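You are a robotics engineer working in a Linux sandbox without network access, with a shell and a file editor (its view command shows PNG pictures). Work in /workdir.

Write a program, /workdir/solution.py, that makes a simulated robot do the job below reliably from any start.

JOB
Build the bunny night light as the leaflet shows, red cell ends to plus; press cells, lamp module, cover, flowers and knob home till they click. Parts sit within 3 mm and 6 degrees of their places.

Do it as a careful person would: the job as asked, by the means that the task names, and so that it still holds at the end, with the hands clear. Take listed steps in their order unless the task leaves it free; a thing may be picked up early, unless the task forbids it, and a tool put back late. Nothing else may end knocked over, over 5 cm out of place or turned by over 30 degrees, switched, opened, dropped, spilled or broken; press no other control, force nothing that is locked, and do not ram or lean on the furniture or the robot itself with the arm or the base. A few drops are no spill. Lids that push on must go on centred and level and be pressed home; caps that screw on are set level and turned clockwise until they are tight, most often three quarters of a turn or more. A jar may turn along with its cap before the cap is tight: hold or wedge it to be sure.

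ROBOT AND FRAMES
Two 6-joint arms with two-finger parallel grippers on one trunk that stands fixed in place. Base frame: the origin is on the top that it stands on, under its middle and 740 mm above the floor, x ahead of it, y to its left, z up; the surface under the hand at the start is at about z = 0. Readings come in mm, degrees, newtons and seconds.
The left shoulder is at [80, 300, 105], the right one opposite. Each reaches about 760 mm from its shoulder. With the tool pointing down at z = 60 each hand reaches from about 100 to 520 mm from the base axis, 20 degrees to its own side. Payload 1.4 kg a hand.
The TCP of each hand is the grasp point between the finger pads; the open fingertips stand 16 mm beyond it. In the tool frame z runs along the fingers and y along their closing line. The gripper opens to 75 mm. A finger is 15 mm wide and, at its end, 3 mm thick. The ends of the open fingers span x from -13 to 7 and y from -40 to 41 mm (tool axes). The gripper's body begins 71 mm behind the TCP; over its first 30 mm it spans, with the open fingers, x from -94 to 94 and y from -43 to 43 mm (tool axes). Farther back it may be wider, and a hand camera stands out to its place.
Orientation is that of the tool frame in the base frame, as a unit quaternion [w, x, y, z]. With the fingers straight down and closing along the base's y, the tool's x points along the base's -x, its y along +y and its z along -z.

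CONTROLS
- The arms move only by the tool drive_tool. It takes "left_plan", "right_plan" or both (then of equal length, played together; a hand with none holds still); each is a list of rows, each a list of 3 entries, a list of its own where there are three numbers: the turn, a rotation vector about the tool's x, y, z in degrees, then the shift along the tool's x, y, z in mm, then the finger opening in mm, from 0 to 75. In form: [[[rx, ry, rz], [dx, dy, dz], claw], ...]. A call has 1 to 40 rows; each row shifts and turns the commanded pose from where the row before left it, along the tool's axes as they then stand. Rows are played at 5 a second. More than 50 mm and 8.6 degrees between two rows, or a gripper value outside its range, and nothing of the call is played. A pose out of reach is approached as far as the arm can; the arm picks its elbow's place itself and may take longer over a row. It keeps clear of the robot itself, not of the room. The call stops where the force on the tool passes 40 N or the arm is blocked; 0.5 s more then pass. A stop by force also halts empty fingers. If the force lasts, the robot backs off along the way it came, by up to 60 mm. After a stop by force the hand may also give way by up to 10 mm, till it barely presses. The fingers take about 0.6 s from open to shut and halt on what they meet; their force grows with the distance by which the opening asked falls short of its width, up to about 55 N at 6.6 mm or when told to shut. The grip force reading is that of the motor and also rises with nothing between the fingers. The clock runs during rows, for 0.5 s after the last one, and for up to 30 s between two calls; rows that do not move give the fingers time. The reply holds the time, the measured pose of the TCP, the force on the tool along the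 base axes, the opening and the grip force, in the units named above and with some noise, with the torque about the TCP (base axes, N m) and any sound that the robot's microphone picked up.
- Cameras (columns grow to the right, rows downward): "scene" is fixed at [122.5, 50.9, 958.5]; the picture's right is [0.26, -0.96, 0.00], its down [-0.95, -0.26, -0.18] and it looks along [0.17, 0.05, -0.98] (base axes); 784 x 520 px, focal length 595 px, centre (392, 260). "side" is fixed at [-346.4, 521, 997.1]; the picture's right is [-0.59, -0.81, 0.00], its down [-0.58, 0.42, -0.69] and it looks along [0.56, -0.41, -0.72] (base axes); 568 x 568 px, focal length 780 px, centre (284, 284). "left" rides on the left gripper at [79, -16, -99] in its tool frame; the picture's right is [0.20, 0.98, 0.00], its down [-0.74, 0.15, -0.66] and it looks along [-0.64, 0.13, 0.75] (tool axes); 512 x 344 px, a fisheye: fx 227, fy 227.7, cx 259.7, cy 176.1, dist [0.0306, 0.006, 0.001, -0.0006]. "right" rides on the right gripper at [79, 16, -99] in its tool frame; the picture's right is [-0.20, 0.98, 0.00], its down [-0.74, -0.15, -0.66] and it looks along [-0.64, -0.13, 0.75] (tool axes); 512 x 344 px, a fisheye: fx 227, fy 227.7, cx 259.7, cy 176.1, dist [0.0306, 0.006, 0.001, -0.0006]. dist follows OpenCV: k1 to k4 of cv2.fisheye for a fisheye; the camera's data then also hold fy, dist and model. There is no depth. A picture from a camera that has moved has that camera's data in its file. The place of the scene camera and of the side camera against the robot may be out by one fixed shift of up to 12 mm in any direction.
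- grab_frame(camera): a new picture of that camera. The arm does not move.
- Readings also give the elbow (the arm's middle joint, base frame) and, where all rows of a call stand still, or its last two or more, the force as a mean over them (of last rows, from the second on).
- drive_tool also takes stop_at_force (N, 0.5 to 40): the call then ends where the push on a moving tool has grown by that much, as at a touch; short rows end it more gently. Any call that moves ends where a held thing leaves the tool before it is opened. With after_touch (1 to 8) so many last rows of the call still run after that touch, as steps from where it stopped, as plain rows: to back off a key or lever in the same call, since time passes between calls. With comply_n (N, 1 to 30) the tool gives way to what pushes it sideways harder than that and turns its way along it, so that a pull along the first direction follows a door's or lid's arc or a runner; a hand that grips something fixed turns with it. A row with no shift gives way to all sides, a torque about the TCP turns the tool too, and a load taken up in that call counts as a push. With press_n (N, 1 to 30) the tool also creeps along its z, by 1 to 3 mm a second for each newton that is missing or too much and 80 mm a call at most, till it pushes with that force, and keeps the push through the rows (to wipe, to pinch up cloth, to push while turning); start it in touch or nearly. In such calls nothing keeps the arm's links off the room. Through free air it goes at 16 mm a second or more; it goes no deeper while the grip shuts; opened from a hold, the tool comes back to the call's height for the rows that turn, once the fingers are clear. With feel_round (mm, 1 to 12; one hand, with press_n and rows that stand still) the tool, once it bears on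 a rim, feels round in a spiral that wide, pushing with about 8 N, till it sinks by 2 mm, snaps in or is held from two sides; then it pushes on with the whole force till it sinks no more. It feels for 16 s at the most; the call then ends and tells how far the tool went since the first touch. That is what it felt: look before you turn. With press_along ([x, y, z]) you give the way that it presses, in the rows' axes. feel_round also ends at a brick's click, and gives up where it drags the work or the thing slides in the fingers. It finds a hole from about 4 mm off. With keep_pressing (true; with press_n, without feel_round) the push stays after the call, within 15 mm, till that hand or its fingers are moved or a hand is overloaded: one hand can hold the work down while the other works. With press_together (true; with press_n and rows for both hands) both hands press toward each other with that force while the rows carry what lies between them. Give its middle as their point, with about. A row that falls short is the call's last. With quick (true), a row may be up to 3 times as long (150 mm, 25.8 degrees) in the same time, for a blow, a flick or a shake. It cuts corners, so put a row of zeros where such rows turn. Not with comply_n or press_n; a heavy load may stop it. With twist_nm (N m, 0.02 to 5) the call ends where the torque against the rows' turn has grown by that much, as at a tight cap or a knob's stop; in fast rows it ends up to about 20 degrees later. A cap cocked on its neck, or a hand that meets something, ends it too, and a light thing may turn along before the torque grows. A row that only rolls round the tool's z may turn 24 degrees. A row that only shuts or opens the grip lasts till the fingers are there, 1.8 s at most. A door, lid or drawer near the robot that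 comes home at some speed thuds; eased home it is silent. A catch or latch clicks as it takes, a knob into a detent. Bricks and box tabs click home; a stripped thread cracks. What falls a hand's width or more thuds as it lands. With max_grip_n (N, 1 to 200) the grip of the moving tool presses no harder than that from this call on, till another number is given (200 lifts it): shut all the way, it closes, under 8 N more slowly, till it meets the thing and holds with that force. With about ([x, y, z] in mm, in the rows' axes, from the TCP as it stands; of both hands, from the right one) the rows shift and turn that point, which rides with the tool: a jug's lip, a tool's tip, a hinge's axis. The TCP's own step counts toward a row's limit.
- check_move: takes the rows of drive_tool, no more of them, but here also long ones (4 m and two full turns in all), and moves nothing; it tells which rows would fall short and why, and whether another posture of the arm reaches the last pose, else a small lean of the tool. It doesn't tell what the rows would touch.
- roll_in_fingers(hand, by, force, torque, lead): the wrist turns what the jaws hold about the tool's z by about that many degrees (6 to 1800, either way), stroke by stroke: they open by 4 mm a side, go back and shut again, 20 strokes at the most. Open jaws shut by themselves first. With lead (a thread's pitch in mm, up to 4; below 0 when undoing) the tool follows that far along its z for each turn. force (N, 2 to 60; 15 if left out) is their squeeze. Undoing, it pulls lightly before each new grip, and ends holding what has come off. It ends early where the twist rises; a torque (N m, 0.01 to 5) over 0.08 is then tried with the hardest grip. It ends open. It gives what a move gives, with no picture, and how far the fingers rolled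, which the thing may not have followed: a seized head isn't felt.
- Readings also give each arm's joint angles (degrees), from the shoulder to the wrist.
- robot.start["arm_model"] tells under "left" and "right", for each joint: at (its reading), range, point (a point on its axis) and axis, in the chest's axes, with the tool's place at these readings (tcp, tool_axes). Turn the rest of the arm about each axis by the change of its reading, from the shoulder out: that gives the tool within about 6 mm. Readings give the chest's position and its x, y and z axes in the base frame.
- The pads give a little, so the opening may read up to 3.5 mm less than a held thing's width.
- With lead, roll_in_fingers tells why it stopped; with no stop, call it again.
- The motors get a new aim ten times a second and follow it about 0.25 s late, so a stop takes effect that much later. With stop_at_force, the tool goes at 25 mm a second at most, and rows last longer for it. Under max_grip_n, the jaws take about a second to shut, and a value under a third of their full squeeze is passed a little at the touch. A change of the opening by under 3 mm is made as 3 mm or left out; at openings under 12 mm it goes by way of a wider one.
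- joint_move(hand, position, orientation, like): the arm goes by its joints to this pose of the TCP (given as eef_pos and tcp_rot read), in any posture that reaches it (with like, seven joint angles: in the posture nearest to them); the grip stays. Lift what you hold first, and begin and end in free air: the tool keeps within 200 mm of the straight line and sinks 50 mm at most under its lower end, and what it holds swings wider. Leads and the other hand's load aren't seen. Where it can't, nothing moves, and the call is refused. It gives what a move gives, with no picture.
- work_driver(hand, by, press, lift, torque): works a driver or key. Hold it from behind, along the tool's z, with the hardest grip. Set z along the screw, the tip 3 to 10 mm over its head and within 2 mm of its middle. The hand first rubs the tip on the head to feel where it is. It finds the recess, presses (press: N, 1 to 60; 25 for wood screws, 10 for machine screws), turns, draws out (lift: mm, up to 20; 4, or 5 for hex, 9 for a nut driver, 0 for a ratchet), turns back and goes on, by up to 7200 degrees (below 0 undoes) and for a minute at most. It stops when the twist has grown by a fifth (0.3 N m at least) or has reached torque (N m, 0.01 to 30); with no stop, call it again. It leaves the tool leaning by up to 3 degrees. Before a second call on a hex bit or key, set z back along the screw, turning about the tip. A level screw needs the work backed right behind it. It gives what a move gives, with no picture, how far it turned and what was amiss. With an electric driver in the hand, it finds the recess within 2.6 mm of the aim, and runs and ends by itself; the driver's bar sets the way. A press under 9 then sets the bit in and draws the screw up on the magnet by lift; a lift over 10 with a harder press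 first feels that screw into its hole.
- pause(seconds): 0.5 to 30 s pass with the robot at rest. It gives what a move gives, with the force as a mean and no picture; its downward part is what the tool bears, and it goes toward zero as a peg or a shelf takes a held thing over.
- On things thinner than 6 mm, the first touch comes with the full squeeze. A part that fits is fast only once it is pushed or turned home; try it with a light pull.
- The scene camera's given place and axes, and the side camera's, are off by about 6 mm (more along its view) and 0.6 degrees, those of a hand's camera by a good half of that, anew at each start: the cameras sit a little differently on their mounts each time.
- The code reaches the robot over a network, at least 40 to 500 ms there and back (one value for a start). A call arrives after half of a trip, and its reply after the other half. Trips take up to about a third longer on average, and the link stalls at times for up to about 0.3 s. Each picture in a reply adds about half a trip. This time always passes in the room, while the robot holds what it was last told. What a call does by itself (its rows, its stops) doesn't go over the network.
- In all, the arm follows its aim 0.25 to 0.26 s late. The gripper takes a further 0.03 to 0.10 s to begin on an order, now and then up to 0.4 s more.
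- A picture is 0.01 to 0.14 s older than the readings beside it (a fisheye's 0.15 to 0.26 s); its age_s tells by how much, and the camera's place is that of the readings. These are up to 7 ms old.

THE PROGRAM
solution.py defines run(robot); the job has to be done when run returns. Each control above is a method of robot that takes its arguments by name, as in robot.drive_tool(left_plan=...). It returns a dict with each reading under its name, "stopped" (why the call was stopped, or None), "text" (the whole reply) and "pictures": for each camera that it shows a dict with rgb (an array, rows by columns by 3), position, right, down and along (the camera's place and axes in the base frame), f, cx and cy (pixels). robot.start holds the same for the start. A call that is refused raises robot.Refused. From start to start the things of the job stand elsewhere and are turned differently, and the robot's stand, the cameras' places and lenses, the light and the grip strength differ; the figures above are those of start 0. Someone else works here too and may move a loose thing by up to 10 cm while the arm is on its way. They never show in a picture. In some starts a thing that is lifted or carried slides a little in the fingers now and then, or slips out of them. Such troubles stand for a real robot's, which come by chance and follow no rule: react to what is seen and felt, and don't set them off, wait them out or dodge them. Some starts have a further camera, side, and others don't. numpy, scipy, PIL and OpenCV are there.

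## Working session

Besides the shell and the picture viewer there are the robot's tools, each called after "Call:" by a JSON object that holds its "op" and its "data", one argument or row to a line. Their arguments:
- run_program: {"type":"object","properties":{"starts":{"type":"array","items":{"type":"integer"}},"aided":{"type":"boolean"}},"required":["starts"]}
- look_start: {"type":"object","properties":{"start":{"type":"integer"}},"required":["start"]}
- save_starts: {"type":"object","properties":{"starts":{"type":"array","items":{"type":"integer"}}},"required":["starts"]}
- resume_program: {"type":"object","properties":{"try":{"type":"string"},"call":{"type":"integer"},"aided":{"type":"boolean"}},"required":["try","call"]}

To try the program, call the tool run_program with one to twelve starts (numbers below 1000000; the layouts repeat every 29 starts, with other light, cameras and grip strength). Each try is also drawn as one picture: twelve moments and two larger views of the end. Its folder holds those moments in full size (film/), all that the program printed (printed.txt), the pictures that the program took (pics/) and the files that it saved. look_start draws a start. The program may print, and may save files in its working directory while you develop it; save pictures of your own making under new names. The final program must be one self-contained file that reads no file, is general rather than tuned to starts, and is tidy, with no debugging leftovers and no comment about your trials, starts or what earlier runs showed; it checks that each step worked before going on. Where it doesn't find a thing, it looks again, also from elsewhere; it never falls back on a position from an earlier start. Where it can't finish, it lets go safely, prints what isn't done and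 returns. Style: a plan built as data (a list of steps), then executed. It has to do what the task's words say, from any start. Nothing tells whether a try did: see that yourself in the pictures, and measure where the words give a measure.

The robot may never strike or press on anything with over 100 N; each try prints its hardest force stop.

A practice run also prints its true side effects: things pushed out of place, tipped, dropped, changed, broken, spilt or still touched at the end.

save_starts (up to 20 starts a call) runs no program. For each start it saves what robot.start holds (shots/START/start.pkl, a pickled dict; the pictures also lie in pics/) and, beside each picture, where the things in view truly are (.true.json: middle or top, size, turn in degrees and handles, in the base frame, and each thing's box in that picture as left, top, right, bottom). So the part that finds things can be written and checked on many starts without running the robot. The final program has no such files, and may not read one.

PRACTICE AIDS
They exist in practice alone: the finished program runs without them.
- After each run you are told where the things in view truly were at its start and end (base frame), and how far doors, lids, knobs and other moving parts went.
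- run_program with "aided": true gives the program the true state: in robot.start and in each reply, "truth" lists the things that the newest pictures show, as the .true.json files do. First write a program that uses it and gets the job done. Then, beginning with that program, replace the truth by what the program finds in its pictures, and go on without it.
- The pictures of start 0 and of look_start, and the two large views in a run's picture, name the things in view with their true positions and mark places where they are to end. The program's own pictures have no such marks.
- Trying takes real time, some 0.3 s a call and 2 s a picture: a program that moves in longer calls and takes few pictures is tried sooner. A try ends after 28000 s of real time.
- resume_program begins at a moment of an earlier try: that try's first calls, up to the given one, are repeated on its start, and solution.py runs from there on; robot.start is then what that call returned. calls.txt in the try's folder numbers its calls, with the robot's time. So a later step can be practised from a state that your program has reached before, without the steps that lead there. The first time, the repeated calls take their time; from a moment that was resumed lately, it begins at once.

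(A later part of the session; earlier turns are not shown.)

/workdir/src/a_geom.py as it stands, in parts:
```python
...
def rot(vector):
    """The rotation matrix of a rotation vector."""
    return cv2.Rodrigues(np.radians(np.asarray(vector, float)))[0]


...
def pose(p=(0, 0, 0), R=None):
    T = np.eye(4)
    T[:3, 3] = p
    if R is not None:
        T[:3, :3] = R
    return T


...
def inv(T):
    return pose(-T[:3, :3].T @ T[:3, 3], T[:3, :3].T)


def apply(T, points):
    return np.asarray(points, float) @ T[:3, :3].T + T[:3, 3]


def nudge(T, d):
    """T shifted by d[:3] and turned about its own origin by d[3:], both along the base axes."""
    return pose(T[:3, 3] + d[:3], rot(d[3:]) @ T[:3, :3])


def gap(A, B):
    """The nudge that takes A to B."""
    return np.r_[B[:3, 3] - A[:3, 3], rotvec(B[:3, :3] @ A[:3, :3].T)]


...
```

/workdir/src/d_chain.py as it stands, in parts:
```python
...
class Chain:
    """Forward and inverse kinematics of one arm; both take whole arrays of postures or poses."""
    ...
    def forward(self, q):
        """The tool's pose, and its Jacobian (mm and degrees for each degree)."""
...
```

```bash
cd /workdir && cat dev/lib.py dev/u.py dev/lay.py; cat shots/0/pics/*scene*.true.json | head -80; ls shots/0 shots/0/pics
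```

```text
import sys,glob,pickle,json,time
from u import *
for _f in sorted(glob.glob('/workdir/src/*.py')): exec(compile(open(_f).read(),_f,'exec'))
np.set_printoptions(precision=2,suppress=True,linewidth=170)
def mfit(views, bodies, reach=(8, 5, 3, 2, 1.5), targets=None):
    """Move the bodies and cameras that have some give until the edges of the targets lie on the pictures."""
    targets = bodies if targets is None else targets
    free = [x for x in list(views) + list(targets) if x.give is not None]
    nudges = np.eye(6) * 0.02
    sets = []
    for k, width in enumerate(reach):
        if k % 2 == 0 or k == len(reach) - 1:
            sets = [Edges(v, b, bodies, 3.0 if v.dist is not None else 2.0) for v in views for b in targets]
            sets = [e for e in sets if len(e.points)]
        slopes = []
        for e in sets:
            e.match(width)
            error, J = e.error(), np.zeros((len(e.points), 6 * len(free)))
            for x, moved in ((e.body, lambda T: e.error(T)), (e.view, lambda T: e.error(camera=T))):
                if x in free:
                    J[:, 6 * free.index(x):][:, :6] = np.array([moved(nudge(x.T, d)) - error for d in nudges]).T / 0.02
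            slopes.append(J)
        for scale in (0.7, 0.4, 0.25) if free else ():
            stiff = np.concatenate([x.give for x in free]) ** -2
            H, g = np.diag(stiff), stiff * np.concatenate([gap(x.prior, x.T) for x in free])
            for e, J in zip(sets, slopes):
                error = e.error()
                weight = e.weight / (1 + (error / (scale * width)) ** 2) ** 2 / max(0.5, 0.25 * width) ** 2
                H, g = H + (J.T * weight) @ J, g + J.T @ (weight * error)
            for x, d in zip(free, np.linalg.solve(H, -g).reshape(-1, 6)):
                x.T = nudge(x.T, d)
    for body in targets:
        good = [(e.weight > 0.08) & (np.abs(e.error()) < 1.0) for e in sets if e.body is body]
        body.edges = sum(map(len, good))
        body.seen = sum(g.sum() for g in good) / max(body.edges, 1)
    return sets


_B=Body;_V=View
class Body(_B):
    def __init__(s,shape,T,give=None): _B.__init__(s,shape,T);s.give=None if give is None else np.array(give,float)
class View(_V):
    def __init__(s,pic,give=None): _V.__init__(s,pic);s.give=None if give is None else np.array(give,float)
def shots(run): return pickle.load(open(glob.glob(f'/workdir/runs/{run}*')[0]+'/shots.pkl','rb'))
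def overlay(v,bodies,k=3,crop=None,sets=None,flip=True,pad=12,targets=None):
    im=up(np.clip(v.rgb,0,255).astype('u1'),k)
    allp=[]
    for b in (targets or bodies):
        e=Edges(v,b,bodies,1.5)
        if not len(e.points): continue
        e.match(1.5)
        for p,w,er in zip(e.pixels(),e.weight,e.error()):
            q=tuple(np.round((p+.5)*k-.5).astype(int)); cv2.circle(im,q,0 if k<4 else 1,(0,255,255) if (w>.08 and abs(er)<1) else (255,0,255),-1)
        allp.append(e.pixels())
    if crop is None and allp:
        a=np.vstack(allp);lo=np.maximum(a.min(0)-pad,0).astype(int);hi=(a.max(0)+pad).astype(int);crop=(lo[0],lo[1],hi[0],hi[1])
    if crop: im=im[crop[1]*k:crop[3]*k,crop[0]*k:crop[2]*k]
    return np.ascontiguousarray(im[::-1,::-1]) if flip and v.dist is not None else im
def rectify(v,T,z,hx,hy,res=.25):
    g=np.mgrid[hy:-hy:-res,-hx:hx:res]
    return np.clip(sample(v.rgb,v.project(apply(T,np.stack([g[1],g[0],g[0]*0+z],-1))),cv2.INTER_CUBIC),0,255).astype('u1')
def gridlines(im,hx,hy,res,step=10):
    im=im.copy();ov=im.copy()
    for x in np.arange(-(hx//step)*step,hx,step):
        cv2.line(ov,(int((x+hx)/res),0),(int((x+hx)/res),im.shape[0]),(0,255,255));cv2.putText(im,str(int(x)),(int((x+hx)/res),12),0,.4,(255,255,0));cv2.putText(ov,str(int(x)),(int((x+hx)/res),12),0,.4,(255,255,0))
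    for y in np.arange(-(hy//step)*step,hy,step):
        cv2.line(ov,(0,int((hy-y)/res)),(im.shape[1],int((hy-y)/res)),(0,255,255));cv2.putText(im,str(int(y)),(0,int((hy-y)/res)),0,.4,(255,255,0));cv2.putText(ov,str(int(y)),(0,int((hy-y)/res)),0,.4,(255,255,0))
    return cv2.addWeighted(im,.7,ov,.3,0)
def paramfit(make,P,free,groups,iters=4,reach=2,prior=3.0,verbose=True,plain=False):
    """groups: list of (views,[(key,body)],extra bodies). make(P)-> dict key->list of solids. Joint fit of params and poses."""
    for it in range(iters):
        sol=make(P);shp={k:Shape(s,plain) for k,s in sol.items()}
        pert={}
        for n in free:
            Q=dict(P);Q[n]+=.05;pert[n]=make(Q)
        H=np.eye(len(free))/prior**2;g=np.zeros(len(free));tot=[]
        for views,kb,extra in groups:
            for k,b in kb:b.shape=shp[k]
            bodies=[b for k,b in kb]
            sets=mfit(views,bodies+extra,(reach*1.5,reach,reach),targets=bodies)
            fr=[x for x in list(views)+bodies if x.give is not None]
            stiff=np.concatenate([x.give for x in fr])**-2
            A=np.diag(np.r_[np.zeros(len(free)),stiff]);bb=np.r_[np.zeros(len(free)),stiff*np.concatenate([gap(x.prior,x.T) for x in fr])]
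            for e in sets:
                key=[k for k,b in kb if b is e.body][0]
                allp=np.vstack([s[0] for s in sol[key]])
                # express edge points by the two hull vertices of their edge
                sh=e.body.shape
                a=sh.ends[:,0];d=sh.ends[:,1]-a
                t=np.clip(((e.points[:,None]-a)*d).sum(-1)/(d*d).sum(-1),0,1)
                i=np.linalg.norm(a+t[...,None]*d-e.points[:,None],axis=-1).argmin(1);t=t[np.arange(len(i)),i]
                own=np.concatenate([np.full(len(s[0]),k) for k,s in enumerate(sol[key])])
                ia=(np.linalg.norm(allp[None]-sh.ends[i,0][:,None],axis=-1)+(own[None]!=sh.owner[i][:,None])).argmin(1);ib=(np.linalg.norm(allp[None]-sh.ends[i,1][:,None],axis=-1)+(own[None]!=sh.owner[i][:,None])).argmin(1)
                er=e.error();J=np.zeros((len(er),len(bb)));p0=e.points
                for j,n in enumerate(free):
                    dq=np.vstack([s[0] for s in pert[n][key]])-allp
                    if not dq.any():continue
                    e.points=p0+dq[ia]*(1-t[:,None])+dq[ib]*t[:,None];J[:,j]=(e.error()-er)/.05
                e.points=p0
                for x,mv in((e.body,lambda T:e.error(T)),(e.view,lambda T:e.error(camera=T))):
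                    if x in fr: J[:,len(free)+6*fr.index(x):][:,:6]=np.array([mv(nudge(x.T,d))-er for d in np.eye(6)*.02]).T/.02
                w=e.weight/(1+(er/(.5*reach))**2)**2*4
                A+=(J.T*w)@J;bb+=J.T@(w*er);tot.append(np.c_[er,e.weight])
            n=len(free);K=A[:n,n:]@np.linalg.inv(A[n:,n:])
            H+=A[:n,:n]-K@A[n:,:n];g+=bb[:n]-K@bb[n:]
        d=np.linalg.solve(H,-g);sd=np.sqrt(np.diag(np.linalg.inv(H)))
        for n,x in zip(free,d):P[n]+=float(np.clip(x,-2,2))
        t=np.vstack(tot)
        if verbose:print(it,'n',len(t),'mad',round(np.median(np.abs(t[t[:,1]>.08,0])),3),'seen',round(((t[:,1]>.08)&(np.abs(t[:,0])<1)).mean(),3),'step',np.abs(d).max().round(2))
    print(', '.join(f'{n}={P[n]:.2f}({s:.2f})' for n,s in zip(free,sd)))
    return P
_g={}
exec(open('/workdir/src/a_geom.py').read()+open('/workdir/dev/head1.py').read(),_g);Kin=_g['Kin'];J6=_g['J6']
np.set_printoptions(precision=2,suppress=True,linewidth=170)
import numpy as np,cv2,json,sys
from PIL import Image
def ld(p): return np.array(Image.open(p).convert('RGB'))
def up(im,k): return cv2.resize(im,None,fx=k,fy=k,interpolation=cv2.INTER_CUBIC)
def sv(im,p='/workdir/dev/v.png'): Image.fromarray(im).save(p)
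def grid(ims,c):
    h=max(i.shape[0] for i in ims);w=max(i.shape[1] for i in ims)
    r=(len(ims)+c-1)//c
    o=np.zeros((r*h,c*w,3),np.uint8)
    for k,i in enumerate(ims): o[k//c*h:k//c*h+i.shape[0],k%c*w:k%c*w+i.shape[1]]=i
    return o
COL=[(220,0,0),(0,140,0),(0,0,230),(200,120,0),(150,0,150),(0,150,150)]
def plot(series,title='',w=260,h=220,line=False):
    im=np.full((h,w,3),255,'u1');X=np.concatenate([np.array(s[0],float) for s in series]);Y=np.concatenate([np.array(s[1],float) for s in series])
    def f(a,n):
        lo,hi=a.min(),a.max()+1e-9;return lambda v:(v-lo)/(hi-lo)*(n-40)+28,lo,hi
    fx,x0,x1=f(X,w);fy,y0,y1=f(Y,h)
    for lo,hi,isx in((x0,x1,1),(y0,y1,0)):
        st=10**np.floor(np.log10((hi-lo)/2.5));st*=1 if (hi-lo)/st<7 else 2 if (hi-lo)/st<14 else 5
        for v in np.arange(np.ceil(lo/st)*st,hi,st):
            if isx:cv2.line(im,(int(fx(v)),0),(int(fx(v)),h),(225,)*3);cv2.putText(im,'%g'%round(v,4),(int(fx(v))-8,h-4),0,.35,(0,0,0))
            else:cv2.line(im,(0,h-int(fy(v))),(w,h-int(fy(v))),(225,)*3);cv2.putText(im,'%g'%round(v,4),(0,h-int(fy(v))+3),0,.35,(0,0,0))
    for k,(x,y) in enumerate(series):
        p=[(int(fx(a)),h-int(fy(b))) for a,b in zip(x,y)]
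        for i,a in enumerate(p):
            cv2.circle(im,a,2,COL[k%6],-1)
            if line and i:cv2.line(im,p[i-1],a,COL[k%6])
    cv2.putText(im,title,(40,11),0,.4,(0,0,0));return im
from lib import *
def truth(n):
    out={}
    for cam in('scene','side','left','right'):
        try:t=json.load(open(f'/workdir/shots/{n}/pics/000_{cam}.true.json'))
        except FileNotFoundError:continue
        for x in (t['things'] if isinstance(t,dict) else t):out[x['name'],tuple(x['centre'])]=x
    o={}
    for (k,c),x in out.items():o.setdefault(k.split()[-1] if 'board' not in k else k.split()[-2]+'board',[]).append(x)
    return o
def TT(x,z=None):return shift(*x['centre'][:2],x['foot_top_z'][0] if z is None else z)@turn(z=x['yaw'])
if __name__=='__main__':
  for n in range(29):
    t=truth(n);st=pickle.load(open(f'../shots/{n}/start.pkl','rb'));C={h:Chain(st,h) for h in('left','right')}
    B=TT(t['base'][0],0)
    def best(src,dst,z,yaws,syms,hs=('right',),hover=25):
        res=[]
        for h in hs:
            opts=[(y,l,s) for y in yaws for l in range(-10,41,5) for s in syms]
            G=np.array([shift(z=z)@turn(z=y)@turn(y=-l)@DOWN@shift(z=-8) for y,l,s in opts]);S=np.array([dst@turn(z=s) for y,l,s in opts])
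            m=np.min([C[h].margin(C[h].inverse(shift(z=dz)@X@G)) for X in(src,S) for dz in(0,hover)],0)
            ok=[(abs(o[1]),o[1]) for o,mm in zip(opts,m) if mm>5]
            res.append(f'{min(ok)[1]:3d}' if ok else '  X')
        return '/'.join(res)
    s=f"{n:2d} B{np.round(B[:2,3])} {yaw_of(B):5.0f} "
    s+='cell '+' '.join(best(TT(c),B@shift(0,y,15),10,(0,180),(0,)) for c in t['cell'][:1] for y in HOLDERS)
    s+=' lamp '+best(TT(t['module'][0],9),B@shift(z=24),22,range(0,360,15),(0,180))
    s+=' flo '+' '.join(best(TT(t['peg'][0],9),B@shift(x,y,46),17,range(0,360,60),range(0,360,60)) for x,y in FLOWER_HOLES)
    s+=' knob '+best(TT(t['knob'][0],9),B@shift(*SHAFT,47),13,range(0,360,15),(0,))+best(TT(t['knob'][0],9),B@shift(*SHAFT,47),13,range(0,360,15),range(0,360,30))
    s+=' dif '+best(TT(t['diffuser'][0],9),B@shift(z=50),28,range(0,360,15),range(0,360,30))
    if 'cover' in t:s+=' cover '+best(TT(t['cover'][0]),B@shift(z=14),42,range(0,360,15),(0,),('left','right'),55)
    if 'shade' in t:s+=' bunny '+best(TT(t['shade'][0]),B@shift(z=46),30,(0,180),(0,),('left','right'),50)
    print(s)
{"time_s": 0.0, "things": [{"name": "night light base", "centre": [306.0, 31.0, 29.0], "size": [150.0, 120.0, 58.0], "yaw": -91.0, "tilt": 0, "foot_top_z": [0.0, 58.0], "box": [383, 216, 488, 308]}, {"name": "yellow diffuser", "centre": [384.0, -213.0, 27.0], "size": [26.0, 26.0, 35.0], "yaw": -85.0, "tilt": 0, "foot_top_z": [9.0, 44.0], "box": [586, 243, 609, 263]}, {"name": "hollow bunny shade", "centre": [217.0, 200.0, 47.0], "size": [75.0, 45.0, 77.0], "yaw": -71.0, "tilt": 0, "foot_top_z": [9.0, 86.0], "box": [292, 271, 342, 302]}, {"name": "battery cell", "centre": [298.0, -117.0, 16.0], "size": [50.0, 14.0, 14.0], "yaw": -87.0, "tilt": 0, "foot_top_z": [9.0, 23.0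], "box": [509, 283, 541, 297]}, {"name": "battery cell", "centre": [343.0, -115.0, 16.0], "size": [50.0, 14.0, 14.0], "yaw": -87.0, "tilt": 0, "foot_top_z": [9.0, 23.0], "box": [513, 255, 546, 270]}, {"name": "lamp module", "centre": [319.0, -211.0, 25.0], "size": [26.0, 19.0, 46.0], "yaw": -87.0, "tilt": 0, "foot_top_z": [2.0, 48.0], "box": [576, 286, 596, 301]}, {"name": "green lamp cover", "centre": [381.0, 245.0, 32.0], "size": [148.0, 118.0, 46.0], "yaw": -89.0, "tilt": 0, "foot_top_z": [9.0, 55.0], "box": [266, 137, 371, 228]}, {"name": "wooden dimmer knob", "centre": [397.0, -147.0, 18.0], "size": [22.0, 22.0, 17.0], "yaw": -87.0, "tilt": 0, "foot_top_z": [9.0, 26.0], "box": [549, 228, 565, 243]}, {"name": "pink flower peg", "centre": [450.0, -103.0, 16.0], "size": [22.0, 22.0, 26.0], "yaw": -87.0, "tilt": 0, "foot_top_z": [3.0, 29.0], "box": [532, 189, 547, 204]}, {"name": "pink flower peg", "centre": [454.0, -158.0, 16.0], "size": [22.0, 22.0, 26.0], "yaw": -87.0, "tilt": 0, "foot_top_z": [3.0, 29.0], "box": [565, 196, 581, 210]}, {"name": "pink flower peg", "centre": [457.0, -213.0, 16.0], "size": [22.0, 22.0, 26.0], "yaw": -87.0, "tilt": 0, "foot_top_z": [3.0, 29.0], "box": [599, 203, 615, 217]}, {"name": "night light cover board", "centre": [331.0, 245.0, 5.0], "size": [190.0, 240.0, 9.0], "yaw": -89.0, "tilt": 0, "foot_top_z": [0.0, 9.0], "box": [237, 134, 386, 298]}, {"name": "night light fittings board", "centre": [376.0, -168.0, 6.0], "size": [200.0, 220.0, 12.0], "yaw": -87.0, "tilt": 0, "foot_top_z": [0.0, 12.0], "box": [493, 177, 636, 331]}, {"name": "night light leaflet", "centre": [609.0, 37.0, 133.0], "size": [420.0, 193.0, 265.0], "yaw": -82.0, "tilt": 0, "foot_top_z": [0.0, 265.0], "box": [347, 0, 663, 160]}]}shots/0:
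pics
start.pkl

shots/0/pics:
000_left.json
000_left.png
000_left.true.json
000_right.json
000_right.png
000_right.true.json
000_scene.json
000_scene.png
000_scene.true.json
000_side.json
000_side.png
000_side.true.json
```

View /workdir/start0/pics/000_scene.png

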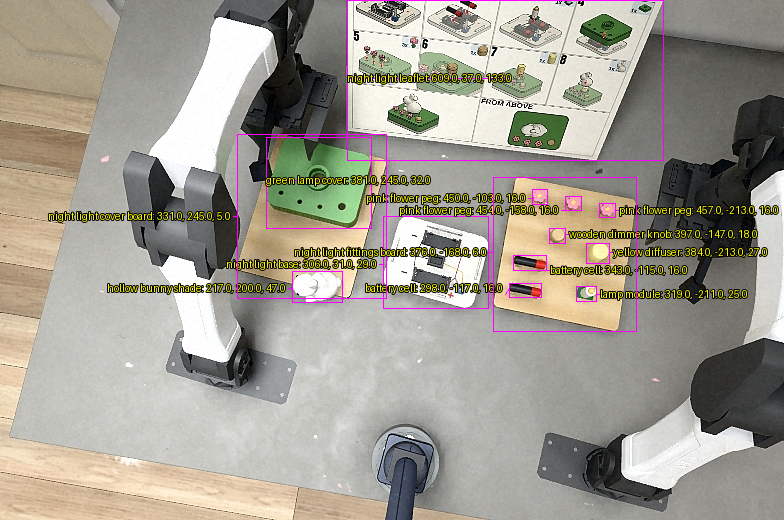

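```bash
cd /workdir/dev && cat > err1.py <<'EOF'
from lib import *
from scipy.optimize import least_squares
RUNS={'010':0,'011_start0':0,'011_start1':1,'011_start2':2,'011_start7':7}
def data(run,side):
    G=pickle.load(open(f'gt_{run}.pkl','rb'));st=pickle.load(open(f'../shots/{RUNS[run]}/start.pkl','rb'));C=Chain(st,side)
    G=[g for g in G if g and g['arm']['side']==side and g['seen']>.6 and g['n']>60 and g['tag'] not in('pressed','land','felt','jm','shut')]
    return C,G
def frames(C,q):
    ang=np.radians(q-C.home);T=np.eye(4);P=[];A=[]
    for k in range(6):
        R=rot(C.axes[k]*np.degrees(ang[k]));T=T@pose(C.points[k]-R@C.points[k],R);P.append(apply(T,C.points[k]));A.append(T[:3,:3]@C.axes[k])
    return np.array(P),np.array(A),T@C.tool
def grav(C,q):
    P,A,T=frames(C,q)
    pts=[(1,(P[1]+P[2])/2,1.0),(2,P[2],.5),(2,(P[2]+P[3])/2,.6),(3,P[3],.35),(4,P[4],.35),(5,apply(T,(0,0,-90)),.8)]
    tau=np.zeros(6)
    for k,p,m in pts:
        for j in range(k+1): tau[j]+=np.cross((p-P[j])/1000,(0,0,-9.81*m))@A[j]
    return tau
def run(C,G,use,verbose=False):
    Q=np.array([g['arm']['q'] for g in G]);TA=np.array([grav(C,q) for q in Q]);m0=G[-1]['arm']['mount']
    W=[np.linalg.inv(np.linalg.cholesky(g['cov']+np.diag([.7,.7,.7,.2,.2,.2])**2)) for g in G]
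    def model(x):
        q=Q+x[:6]+TA*x[12:18]+np.tanh(TA/.05)*x[18:24]
        T=C.forward(q)[0]
        return [nudge(t,x[24:30])@nudge(m0,x[6:12]) for t in T]
    sd=np.r_[[2]*6,[1.5]*3,[.3]*3,np.array([1e-4,.3,.3,1,1,1e-4]) if 'g' in use else [1e-4]*6,[.5 if 'b' in use else 1e-4]*6,[1e-4]*6]
    def res(x):
        x=x*sd
        return np.r_[np.concatenate([w@gap(t,g['T']) for t,g,w in zip(model(x),G,W)]),x/sd]
    r=least_squares(res,np.zeros(30),loss='soft_l1');x=r.x*sd
    M=model(x)
    # error at tcp
    E=np.array([gap(t@inv(m0),g['T']@inv(m0)) for t,g in zip(M,G)])
    print(use.ljust(3),len(G),'cost %.0f'%r.cost,'rms',np.sqrt((E**2).mean(0)),'off',x[:6],'g',x[13:17],'b',x[18:24] if 'b' in use else '')
    return E,Q,TA
if __name__=='__main__':
  for r in RUNS:
    for side in('left','right'):
        C,G=data(r,side)
        if len(G)<12:continue
        print(r,side)
        for use in('','g','gb'):run(C,G,use)
EOF
python err1.py
```

```text
010 right
    88 cost 318 rms [1.16 1.38 1.98 0.31 0.81 0.27] off [ 0.44 -0.86  2.06 -2.29  0.22  1.42] g [0. 0. 0. 0.] b 
g   88 cost 269 rms [1.1  1.31 1.53 0.29 0.85 0.27] off [ 0.41 -2.5   1.13 -1.98  0.17  1.39] g [0.18 0.15 0.05 0.33] b 
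gb  88 cost 263 rms [1.04 1.33 1.53 0.29 0.85 0.27] off [ 0.42 -2.43  1.28 -1.92  0.14  1.4 ] g [ 0.18  0.1  -0.09  1.47] b [ 0.   -0.1   0.07  0.01 -0.45  0.33]
011_start1 right
    13 cost 79 rms [1.85 1.77 2.67 0.32 0.56 0.14] off [ 1.55 -1.9   2.8  -3.74  0.11 -1.2 ] g [ 0.  0.  0. -0.] b 
g   13 cost 45 rms [1.39 1.64 0.82 0.2  0.4  0.14] off [ 1.62 -4.63  0.28 -3.27  0.26 -1.1 ] g [ 0.28  0.49 -1.5  -0.48] b 
gb  13 cost 44 rms [1.42 1.66 0.82 0.19 0.39 0.13] off [ 1.62 -4.45  0.14 -3.35  0.29 -1.09] g [ 0.27  0.55 -0.68 -0.36] b [ 0.   -0.12  0.01 -0.2  -0.1  -0.06]
011_start2 right
    12 cost 38 rms [2.14 1.36 0.96 0.17 0.17 0.18] off [-0.19  1.59 -1.59  2.11  2.62  3.42] g [-0.  0.  0. -0.] b 
g   12 cost 28 rms [1.2  1.29 0.85 0.12 0.14 0.17] off [-0.22  2.33 -1.33  2.1   2.69  3.37] g [-0.09 -0.07  1.67 -1.02] b 
gb  12 cost 27 rms [1.3  1.27 0.84 0.12 0.14 0.17] off [-0.22  2.25 -1.13  2.11  2.66  3.39] g [-0.09 -0.1   0.58 -0.32] b [-0.    0.1  -0.06  0.18 -0.25  0.08]
```

```bash
cd /workdir/dev && cat > err2.py <<'EOF'
from err1 import *
C,G=data('010','right');E,Q,TA=run(C,G,'g')
m0=G[-1]['arm']['mount']
ims=[]
Dq=np.array([np.linalg.lstsq(C.forward(q)[1]*np.array([1,1,1,3,3,3])[:,None],e*np.array([1,1,1,3,3,3]),rcond=None)[0] for q,e in zip(Q,E)])
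for g,q,t,d,e in zip(G,Q,TA,Dq,E):print(g['tag'][:10].ljust(10),str(g['arm']['load'])[:4],np.round(q).astype(int),t[1:5].round(2),'dq',d.round(1),'e',e[:3].round(1))
EOF
python err2.py
```

```text
g   88 cost 269 rms [1.1  1.31 1.53 0.29 0.85 0.27] off [ 0.41 -2.5   1.13 -1.98  0.17  1.39] g [0.18 0.15 0.05 0.33] b 
start      None [ 0 26 74 82 90  0] [ 7.74  4.19 -0.26  0.01] dq [-0.5 -0.7  0.5 -0.3 -0.4 -0.5] e [-1.1 -2.1  1.9]
over cell  None [ 44  14 103  64  90 -49] [ 6.17  4.23 -0.11 -0.26] dq [ 0.1  0.3 -0.4  0.4  0.1  0.2] e [-0.4  0.1  0.1]
above      None [ 44  16 106  60  90 -50] [ 6.32  4.13 -0.12 -0.27] dq [ 0.2  0.3 -0.4  0.3 -0.   0.1] e [-0.7  1.1 -0. ]
at         None [ 44  17 108  56  90 -51] [ 6.38  4.03 -0.12 -0.27] dq [ 0.2  0.3 -0.2  0.3  0.   0.2] e [-0.8  0.6 -0.6]
lifted     cell [ 44  16 104  62  90 -51] [ 6.31  4.15 -0.13 -0.27] dq [ 0.2  0.5 -0.4  0.3  0.1  0.3] e [-0.3  1.3 -0.4]
over base  cell [ 53  48  47  85  90 -38] [10.26  4.25 -0.16 -0.22] dq [-0.1 -0.6  1.1 -0.7 -0.  -0. ] e [ 0.2 -1.1 -0.4]
near base  cell [ 53  48  51  82  91 -37] [10.27  4.27 -0.17 -0.21] dq [-0.1 -0.4  0.9 -0.6  0.  -0. ] e [ 0.4 -0.9 -0.7]
hover      cell [ 53  48  52  81  90 -37] [10.29  4.27 -0.17 -0.21] dq [-0.  -0.6  1.2 -0.8  0.1 -0.1] e [-0.1 -0.9 -0.7]
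peck       cell [ 53  48  56  77  90 -37] [10.22  4.3  -0.16 -0.21] dq [-0.2 -0.4  0.8 -0.6 -0.3  0.2] e [ 0.1 -0.9 -0.6]
left       None [ 53  48  49  84  90 -37] [10.27  4.26 -0.16 -0.21] dq [ 0.1 -1.   1.9 -1.3  0.  -0.2] e [-0.7 -0.5 -0.7]
over cell  None [ 39  22  93  66  90 -55] [ 7.25  4.3  -0.08 -0.29] dq [ 0.2  0.1 -0.2  0.3  0.1  0.2] e [-0.6  0.5  0.3]
above      None [ 39  22  97  62  91 -56] [ 7.27  4.22 -0.08 -0.29] dq [-0.   0.1 -0.3  0.3 -0.1 -0.1] e [0.1 0.1 0.3]
at         None [ 39  24  98  59  90 -55] [ 7.4   4.14 -0.09 -0.29] dq [-0.1 -0.1  0.3 -0.2  0.1 -0.1] e [-0.1 -0.8 -0.5]
lifted     cell [ 39  23  94  65  91 -55] [ 7.37  4.22 -0.11 -0.29] dq [-0.1  0.   0.  -0.1 -0.1 -0.2] e [ 0.3 -0.1 -0.3]
over base  cell [ 60  38  65  78  90 -31] [ 9.19  4.28 -0.17 -0.18] dq [ 0.3 -0.6  1.3 -1.   0.5  0.2] e [-0.7 -0.5 -1.3]
near base  cell [ 60  38  69  74  91 -30] [ 9.2   4.27 -0.18 -0.18] dq [ 0.3 -0.4  1.2 -1.1  0.7  0.3] e [-0.4 -0.1 -2.2]
hover      cell [ 60  38  69  73  90 -31] [ 9.24  4.26 -0.18 -0.18] dq [ 0.5 -0.3  0.9 -1.   0.7  0.3] e [-1.1  0.8 -2.1]
peck       cell [ 60  38  72  71  90 -30] [ 9.23  4.24 -0.18 -0.18] dq [ 0.4 -0.4  1.2 -1.2  0.8  0.2] e [-0.6  0.4 -2.4]
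left       None [ 60  39  66  77  90 -30] [ 9.3   4.25 -0.2  -0.18] dq [ 0.4 -0.5  1.4 -1.3  0.7  0.5] e [-0.8  0.3 -2.5]
over lamp  None [ 11   8 106  68  90  52] [ 5.35  4.26 -0.13  0.27] dq [-0.1 -0.  -0.3  0.5 -0.1 -0.2] e [-0.7 -0.2  1.4]
above      None [ 11   9 109  64  90  52] [ 5.45  4.19 -0.12  0.27] dq [-0.1 -0.  -0.3  0.3 -0.1 -0.2] e [-0.1 -0.3  1.2]
at         None [ 11  11 113  58  90  52] [ 5.53  4.05 -0.12  0.27] dq [-0.3 -0.  -0.2  0.4 -0.3 -0.2] e [ 0.1 -0.9  1.3]
lifted     lamp [ 11   9 109  64  90  52] [ 5.46  4.17 -0.14  0.27] dq [-0.5 -0.2 -0.1  0.1 -0.2 -0.8] e [ 0.3 -1.8  1.1]
over base  lamp [47 33 69 79 90 91] [8.91 4.58 0.12 0.35] dq [ 0.1 -0.  -0.1  0.1  0.4  0.3] e [ 0.3 -0.2  0.2]
near base  lamp [47 32 75 74 90 91] [8.82 4.56 0.11 0.35] dq [ 0.3  0.1 -0.3  0.3  0.4  0.4] e [-0.3  0.4 -0. ]
hover      lamp [47 32 77 72 89 91] [8.82 4.55 0.12 0.35] dq [ 0.2  0.  -0.2  0.2  0.6  0.4] e [ 0.5 -0.1 -0. ]
peck       lamp [47 32 79 70 89 91] [8.77 4.56 0.14 0.35] dq [ 0.3  0.1 -0.3  0.3  0.6  0.4] e [-0.1  0.4  0.2]
peck       lamp [47 32 78 71 89 91] [8.81 4.54 0.12 0.35] dq [ 0.2  0.1 -0.3  0.3  0.6  0.5] e [0.4 0.3 0.1]
peck       lamp [47 32 78 70 89 91] [8.81 4.56 0.13 0.35] dq [ 0.3  0.3 -0.5  0.4  0.6  0.5] e [-0.3  0.8 -0.1]
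peck       lamp [47 32 78 70 89 91] [8.8  4.56 0.14 0.36] dq [ 0.3  0.2 -0.4  0.3  0.7  0.6] e [ 0.2  0.6 -0.1]
left       None [46 32 72 77 88 91] [8.79 4.58 0.12 0.36] dq [ 0.3  0.1 -0.2  0.1  0.6  0.4] e [-0.1  0.7 -0.2]
over flowe None [ 28  39  61  76  81 -66] [ 9.63  4.54  0.09 -0.22] dq [-0.  -0.8  0.8 -0.4  0.1 -0.4] e [-0.2 -1.   2.4]
above      None [ 28  40  65  72  81 -66] [ 9.68  4.53  0.07 -0.21] dq [-0.1 -0.8  1.  -0.6 -0.1 -0.6] e [-0.2 -1.   1.3]
at         None [ 28  40  70  67  81 -65] [ 9.71  4.5   0.07 -0.22] dq [-0.2 -0.8  0.9 -0.6  0.  -0.5] e [ 0.4 -1.7  1.7]
lifted     flow [ 28  40  64  73  81 -65] [ 9.71  4.51  0.06 -0.22] dq [-0.1 -0.5  0.5 -0.3  0.  -0.1] e [ 0.3 -1.   1.3]
over base  flow [ 62  41  51  81  85 -28] [ 9.66  4.37  0.02 -0.11] dq [ 0.  -0.   0.1  0.1  0.3 -0.5] e [ 0.6 -1.  -0.4]
near base  flow [ 62  40  55  77  85 -28] [ 9.58  4.44  0.04 -0.11] dq [ 0.1  0.2 -0.2  0.2  0.3 -0.3] e [ 0.5 -0.5 -1. ]
hover      flow [ 61  39  60  73  85 -28] [ 9.57  4.47  0.03 -0.12] dq [ 0.4  0.1  0.1 -0.   0.8  0.2] e [-1.1  0.2 -0.9]
peck       flow [ 61  39  61  71  86 -28] [ 9.55  4.49  0.04 -0.12] dq [-0.2 -0.2  0.2 -0.  -0.1 -0.9] e [ 0.9 -1.2  0.2]
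peck       flow [ 62  39  62  71  86 -28] [ 9.55  4.49  0.04 -0.12] dq [-0.2 -0.2  0.4 -0.2 -0.  -0.9] e [ 1.8 -1.4 -0.2]
peck       flow [ 62  39  62  71  86 -28] [ 9.53  4.49  0.04 -0.12] dq [-0.3 -0.3  0.5 -0.2 -0.1 -1. ] e [ 1.8 -1.7  0. ]
peck       flow [ 62  39  62  71  86 -28] [ 9.54  4.49  0.05 -0.12] dq [-0.6 -0.5  0.7 -0.2 -0.6 -1.6] e [ 2.8 -2.7  0.5]
left       None [ 62  40  51  79  86 -28] [ 9.61  4.41  0.05 -0.12] dq [ 0.1 -0.5  1.2 -0.8  0.4  0. ] e [-0.2 -0.6 -1.4]
over flowe None [ 26  40  64  78  90 -68] [ 9.57  4.42 -0.04 -0.32] dq [-0.1 -0.9  1.  -0.5 -0.2 -0.3] e [-1.1 -1.   1.5]
above      None [ 25  39  68  74  90 -69] [ 9.51  4.42 -0.02 -0.32] dq [-0.2 -0.8  0.8 -0.6 -0.2 -0.3] e [-0.3 -1.1  1.4]
at         None [ 25  40  72  70  90 -69] [ 9.53  4.39 -0.02 -0.32] dq [-0.2 -1.   1.1 -0.8 -0.1 -0.2] e [-0.1 -1.6  2. ]
lifted     flow [ 25  39  67  75  90 -69] [ 9.51  4.41 -0.04 -0.32] dq [-0.3 -0.5  0.5 -0.4 -0.2 -0. ] e [ 0.2 -1.4  1.1]
over base  flow [53 33 64 84 90 83] [8.9  4.47 0.04 0.34] dq [-0.6 -0.7  0.5  0.2 -1.2 -1. ] e [-0.9 -2.8  3.4]
near base  flow [54 32 70 79 90 84] [8.75 4.52 0.07 0.34] dq [-0.3  0.3 -1.2  1.5 -1.  -0.2] e [-1.8 -0.5  4.1]
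hover      flow [53 32 73 76 90 84] [8.77 4.52 0.07 0.34] dq [ 0.2  0.3 -0.4  0.2  0.1  0. ] e [-0.4  0.9 -0.3]
peck       flow [53 31 76 73 90 84] [8.65 4.54 0.09 0.35] dq [ 0.1  0.3 -0.2  0.   0.2  0.1] e [ 0.6  0.5 -1.3]
peck       flow [53 31 75 74 89 83] [8.71 4.53 0.08 0.35] dq [-0.1  0.2 -0.3  0.2 -0.  -0.1] e [ 0.5  0.  -0.1]
peck       flow [53 31 75 74 90 84] [8.7  4.53 0.08 0.35] dq [-0.1  0.3 -0.5  0.4  0.  -0.2] e [ 1.1 -0.4 -0.1]
peck       flow [53 31 75 74 90 84] [8.69 4.54 0.09 0.35] dq [-0.3  0.3 -0.6  0.7 -0.6  0. ] e [ 0.1 -0.4  1.3]
left       None [53 32 68 81 89 83] [8.76 4.51 0.07 0.36] dq [ 0.1  0.   0.1 -0.1  0.1  0.4] e [ 0.   0.5 -0.7]
over flowe None [ 6 31 77 73 89 92] [8.7  4.54 0.11 0.36] dq [-0.3 -0.8  0.5 -0.2 -0.3 -0.4] e [-0.9 -1.6  3.4]
above      None [ 6 32 81 69 90 92] [8.71 4.51 0.11 0.35] dq [-0.4 -0.6  0.2 -0.  -0.3 -0.5] e [-0.1 -2.1  3. ]
at         None [ 6 33 84 65 90 92] [8.78 4.45 0.11 0.35] dq [-0.4 -0.6  0.3 -0.1 -0.3 -0.4] e [-0.2 -2.1  2.9]
lifted     flow [ 6 32 80 71 90 92] [8.75 4.5  0.09 0.35] dq [-0.6 -0.6  0.4 -0.2 -0.4 -0.3] e [-0.1 -3.1  2.6]
over base  flow [ 64  26  76  80  90 -85] [ 8.02  4.51  0.05 -0.34] dq [ 0.4  0.3  0.1 -0.3  0.3  0.7] e [-1.4  1.6 -2.3]
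near base  flow [ 64  25  81  76  90 -86] [ 7.89  4.54  0.09 -0.35] dq [ 0.6  0.5 -0.2 -0.2  0.4  0.7] e [-2.2  2.7 -2.3]
hover      flow [ 64  25  84  73  90 -86] [ 7.88  4.53  0.09 -0.34] dq [ 0.5  0.5 -0.2 -0.3  0.4  0.5] e [-1.2  2.6 -2.1]
peck       flow [ 64  24  85  71  90 -86] [ 7.85  4.53  0.1  -0.35] dq [ 0.5  0.4 -0.1 -0.2  0.4  0.5] e [-1.6  2.1 -1.8]
peck       flow [ 64  24  85  70  90 -86] [ 7.85  4.53  0.1  -0.34] dq [ 0.4  0.4 -0.1 -0.1  0.4  0.6] e [-1.1  1.3 -2. ]
peck       flow [ 64  24  85  70  90 -86] [ 7.84  4.53  0.11 -0.35] dq [ 0.6  0.4  0.1 -0.4  0.6  0.7] e [-1.4  1.8 -2.2]
peck       flow [ 64  24  85  71  90 -85] [ 7.85  4.53  0.1  -0.35] dq [ 0.5  0.4  0.  -0.3  0.5  0.6] e [-1.1  1.7 -2.1]
left       None [ 64  25  78  78  90 -86] [ 7.93  4.53  0.08 -0.35] dq [ 0.5  0.3  0.1 -0.3  0.4  0.6] e [-1.4  1.7 -2.2]
over knob  None [18 27 82 71 90 59] [ 8.08  4.39 -0.04  0.3 ] dq [-0.2 -0.5  0.3 -0.  -0.2  0. ] e [-0.4 -1.   2.1]
above      None [18 29 86 67 90 60] [ 8.16  4.31 -0.07  0.3 ] dq [-0.4 -0.4  0.2  0.  -0.2 -0. ] e [ 0.4 -2.1  1.8]
at         None [18 30 89 63 90 60] [ 8.26  4.22 -0.08  0.3 ] dq [-0.4 -0.5  0.3 -0.1 -0.2  0. ] e [ 0.2 -2.1  1.6]
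lifted     knob [18 29 85 68 90 60] [ 8.2   4.28 -0.1   0.3 ] dq [-0.3 -0.5  0.4 -0.2 -0.2  0. ] e [ 0.3 -1.4  1.5]
over base  knob [46 20 85 77 90 92] [7.27 4.54 0.09 0.35] dq [-0.1  0.2 -0.2  0.2 -0.3  0.1] e [-0.2  0.3 -0.2]
near base  knob [46 18 90 73 90 92] [7.1  4.56 0.12 0.35] dq [ 0.3  0.6 -0.8  0.7 -0.1  0.5] e [-0.7  2.   0.1]
hover      knob [46 19 93 70 90 92] [7.1  4.53 0.11 0.35] dq [-1.4  2.4 -2.9  2.3 -2.4 -1.5] e [3.2 1.  0.7]
peck       knob [46 18 95 67 89 92] [7.02 4.55 0.15 0.35] dq [-1.7  2.4 -2.4  2.2 -2.5 -1.7] e [ 3.5 -1.4 -1.3]
peck       knob [46 18 94 68 89 92] [7.08 4.53 0.13 0.35] dq [-1.6  2.4 -2.6  2.3 -2.4 -1.6] e [ 3.6 -0.7 -0.6]
peck       knob [46 19 94 68 89 92] [7.09 4.53 0.13 0.35] dq [-1.5  2.6 -2.8  2.4 -2.3 -1.5] e [ 3.3 -0.2 -1. ]
peck       knob [46 19 94 68 89 92] [7.09 4.53 0.13 0.35] dq [-1.5  2.8 -2.9  2.6 -2.3 -1.7] e [ 2.8 -0.5 -1.7]
left       None [46 19 87 75 89 92] [7.14 4.56 0.11 0.36] dq [ 0.1  0.2 -0.1  0.1  0.   0.2] e [-0.3  0.7 -0.5]
over diffu None [ 7 15 97 69 90 91] [6.63 4.51 0.1  0.35] dq [-0.7 -0.3  0.   0.3 -0.5 -0.2] e [-0.3 -2.4  2.3]
above      None [  8  16 100  66  90  92] [6.63 4.46 0.1  0.35] dq [-0.6 -0.4  0.2  0.1 -0.4 -0.3] e [-0.4 -2.4  1.9]
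at         None [  8  17 104  61  90  92] [6.66 4.36 0.11 0.35] dq [-0.5 -0.4  0.1  0.1 -0.3 -0.2] e [-0.4 -1.8  1.7]
lifted     diff [  8  16 100  66  90  92] [6.61 4.45 0.09 0.34] dq [-0.5 -0.2 -0.   0.2 -0.4 -0.2] e [ 0.  -1.8  1.5]
over base  diff [ 47  29  68  84  90 108] [8.48 4.64 0.22 0.33] dq [ 0.2 -0.2  0.2 -0.2  0.2  0.3] e [-0.4  0.3  0.1]
near base  diff [ 48  29  71  81  90 108] [8.56 4.66 0.21 0.33] dq [-0.1 -0.3  0.1  0.  -0.1 -0. ] e [-0.  -0.5  1.5]
hover      diff [ 47  29  73  79  90 108] [8.57 4.66 0.21 0.33] dq [ 0.   0.2 -0.6  0.6  0.  -0.2] e [-0.1  0.   1.4]
peck       diff [ 47  29  78  74  90 108] [8.53 4.67 0.22 0.33] dq [-0.3 -0.3  0.1  0.1 -0.4 -0.5] e [-0.1 -1.2  1.9]
left       None [ 47  29  70  82  90 108] [8.53 4.65 0.21 0.33] dq [ 0.2 -0.3  0.4 -0.3  0.3  0.3] e [-0.4  0.3  0.3]
```

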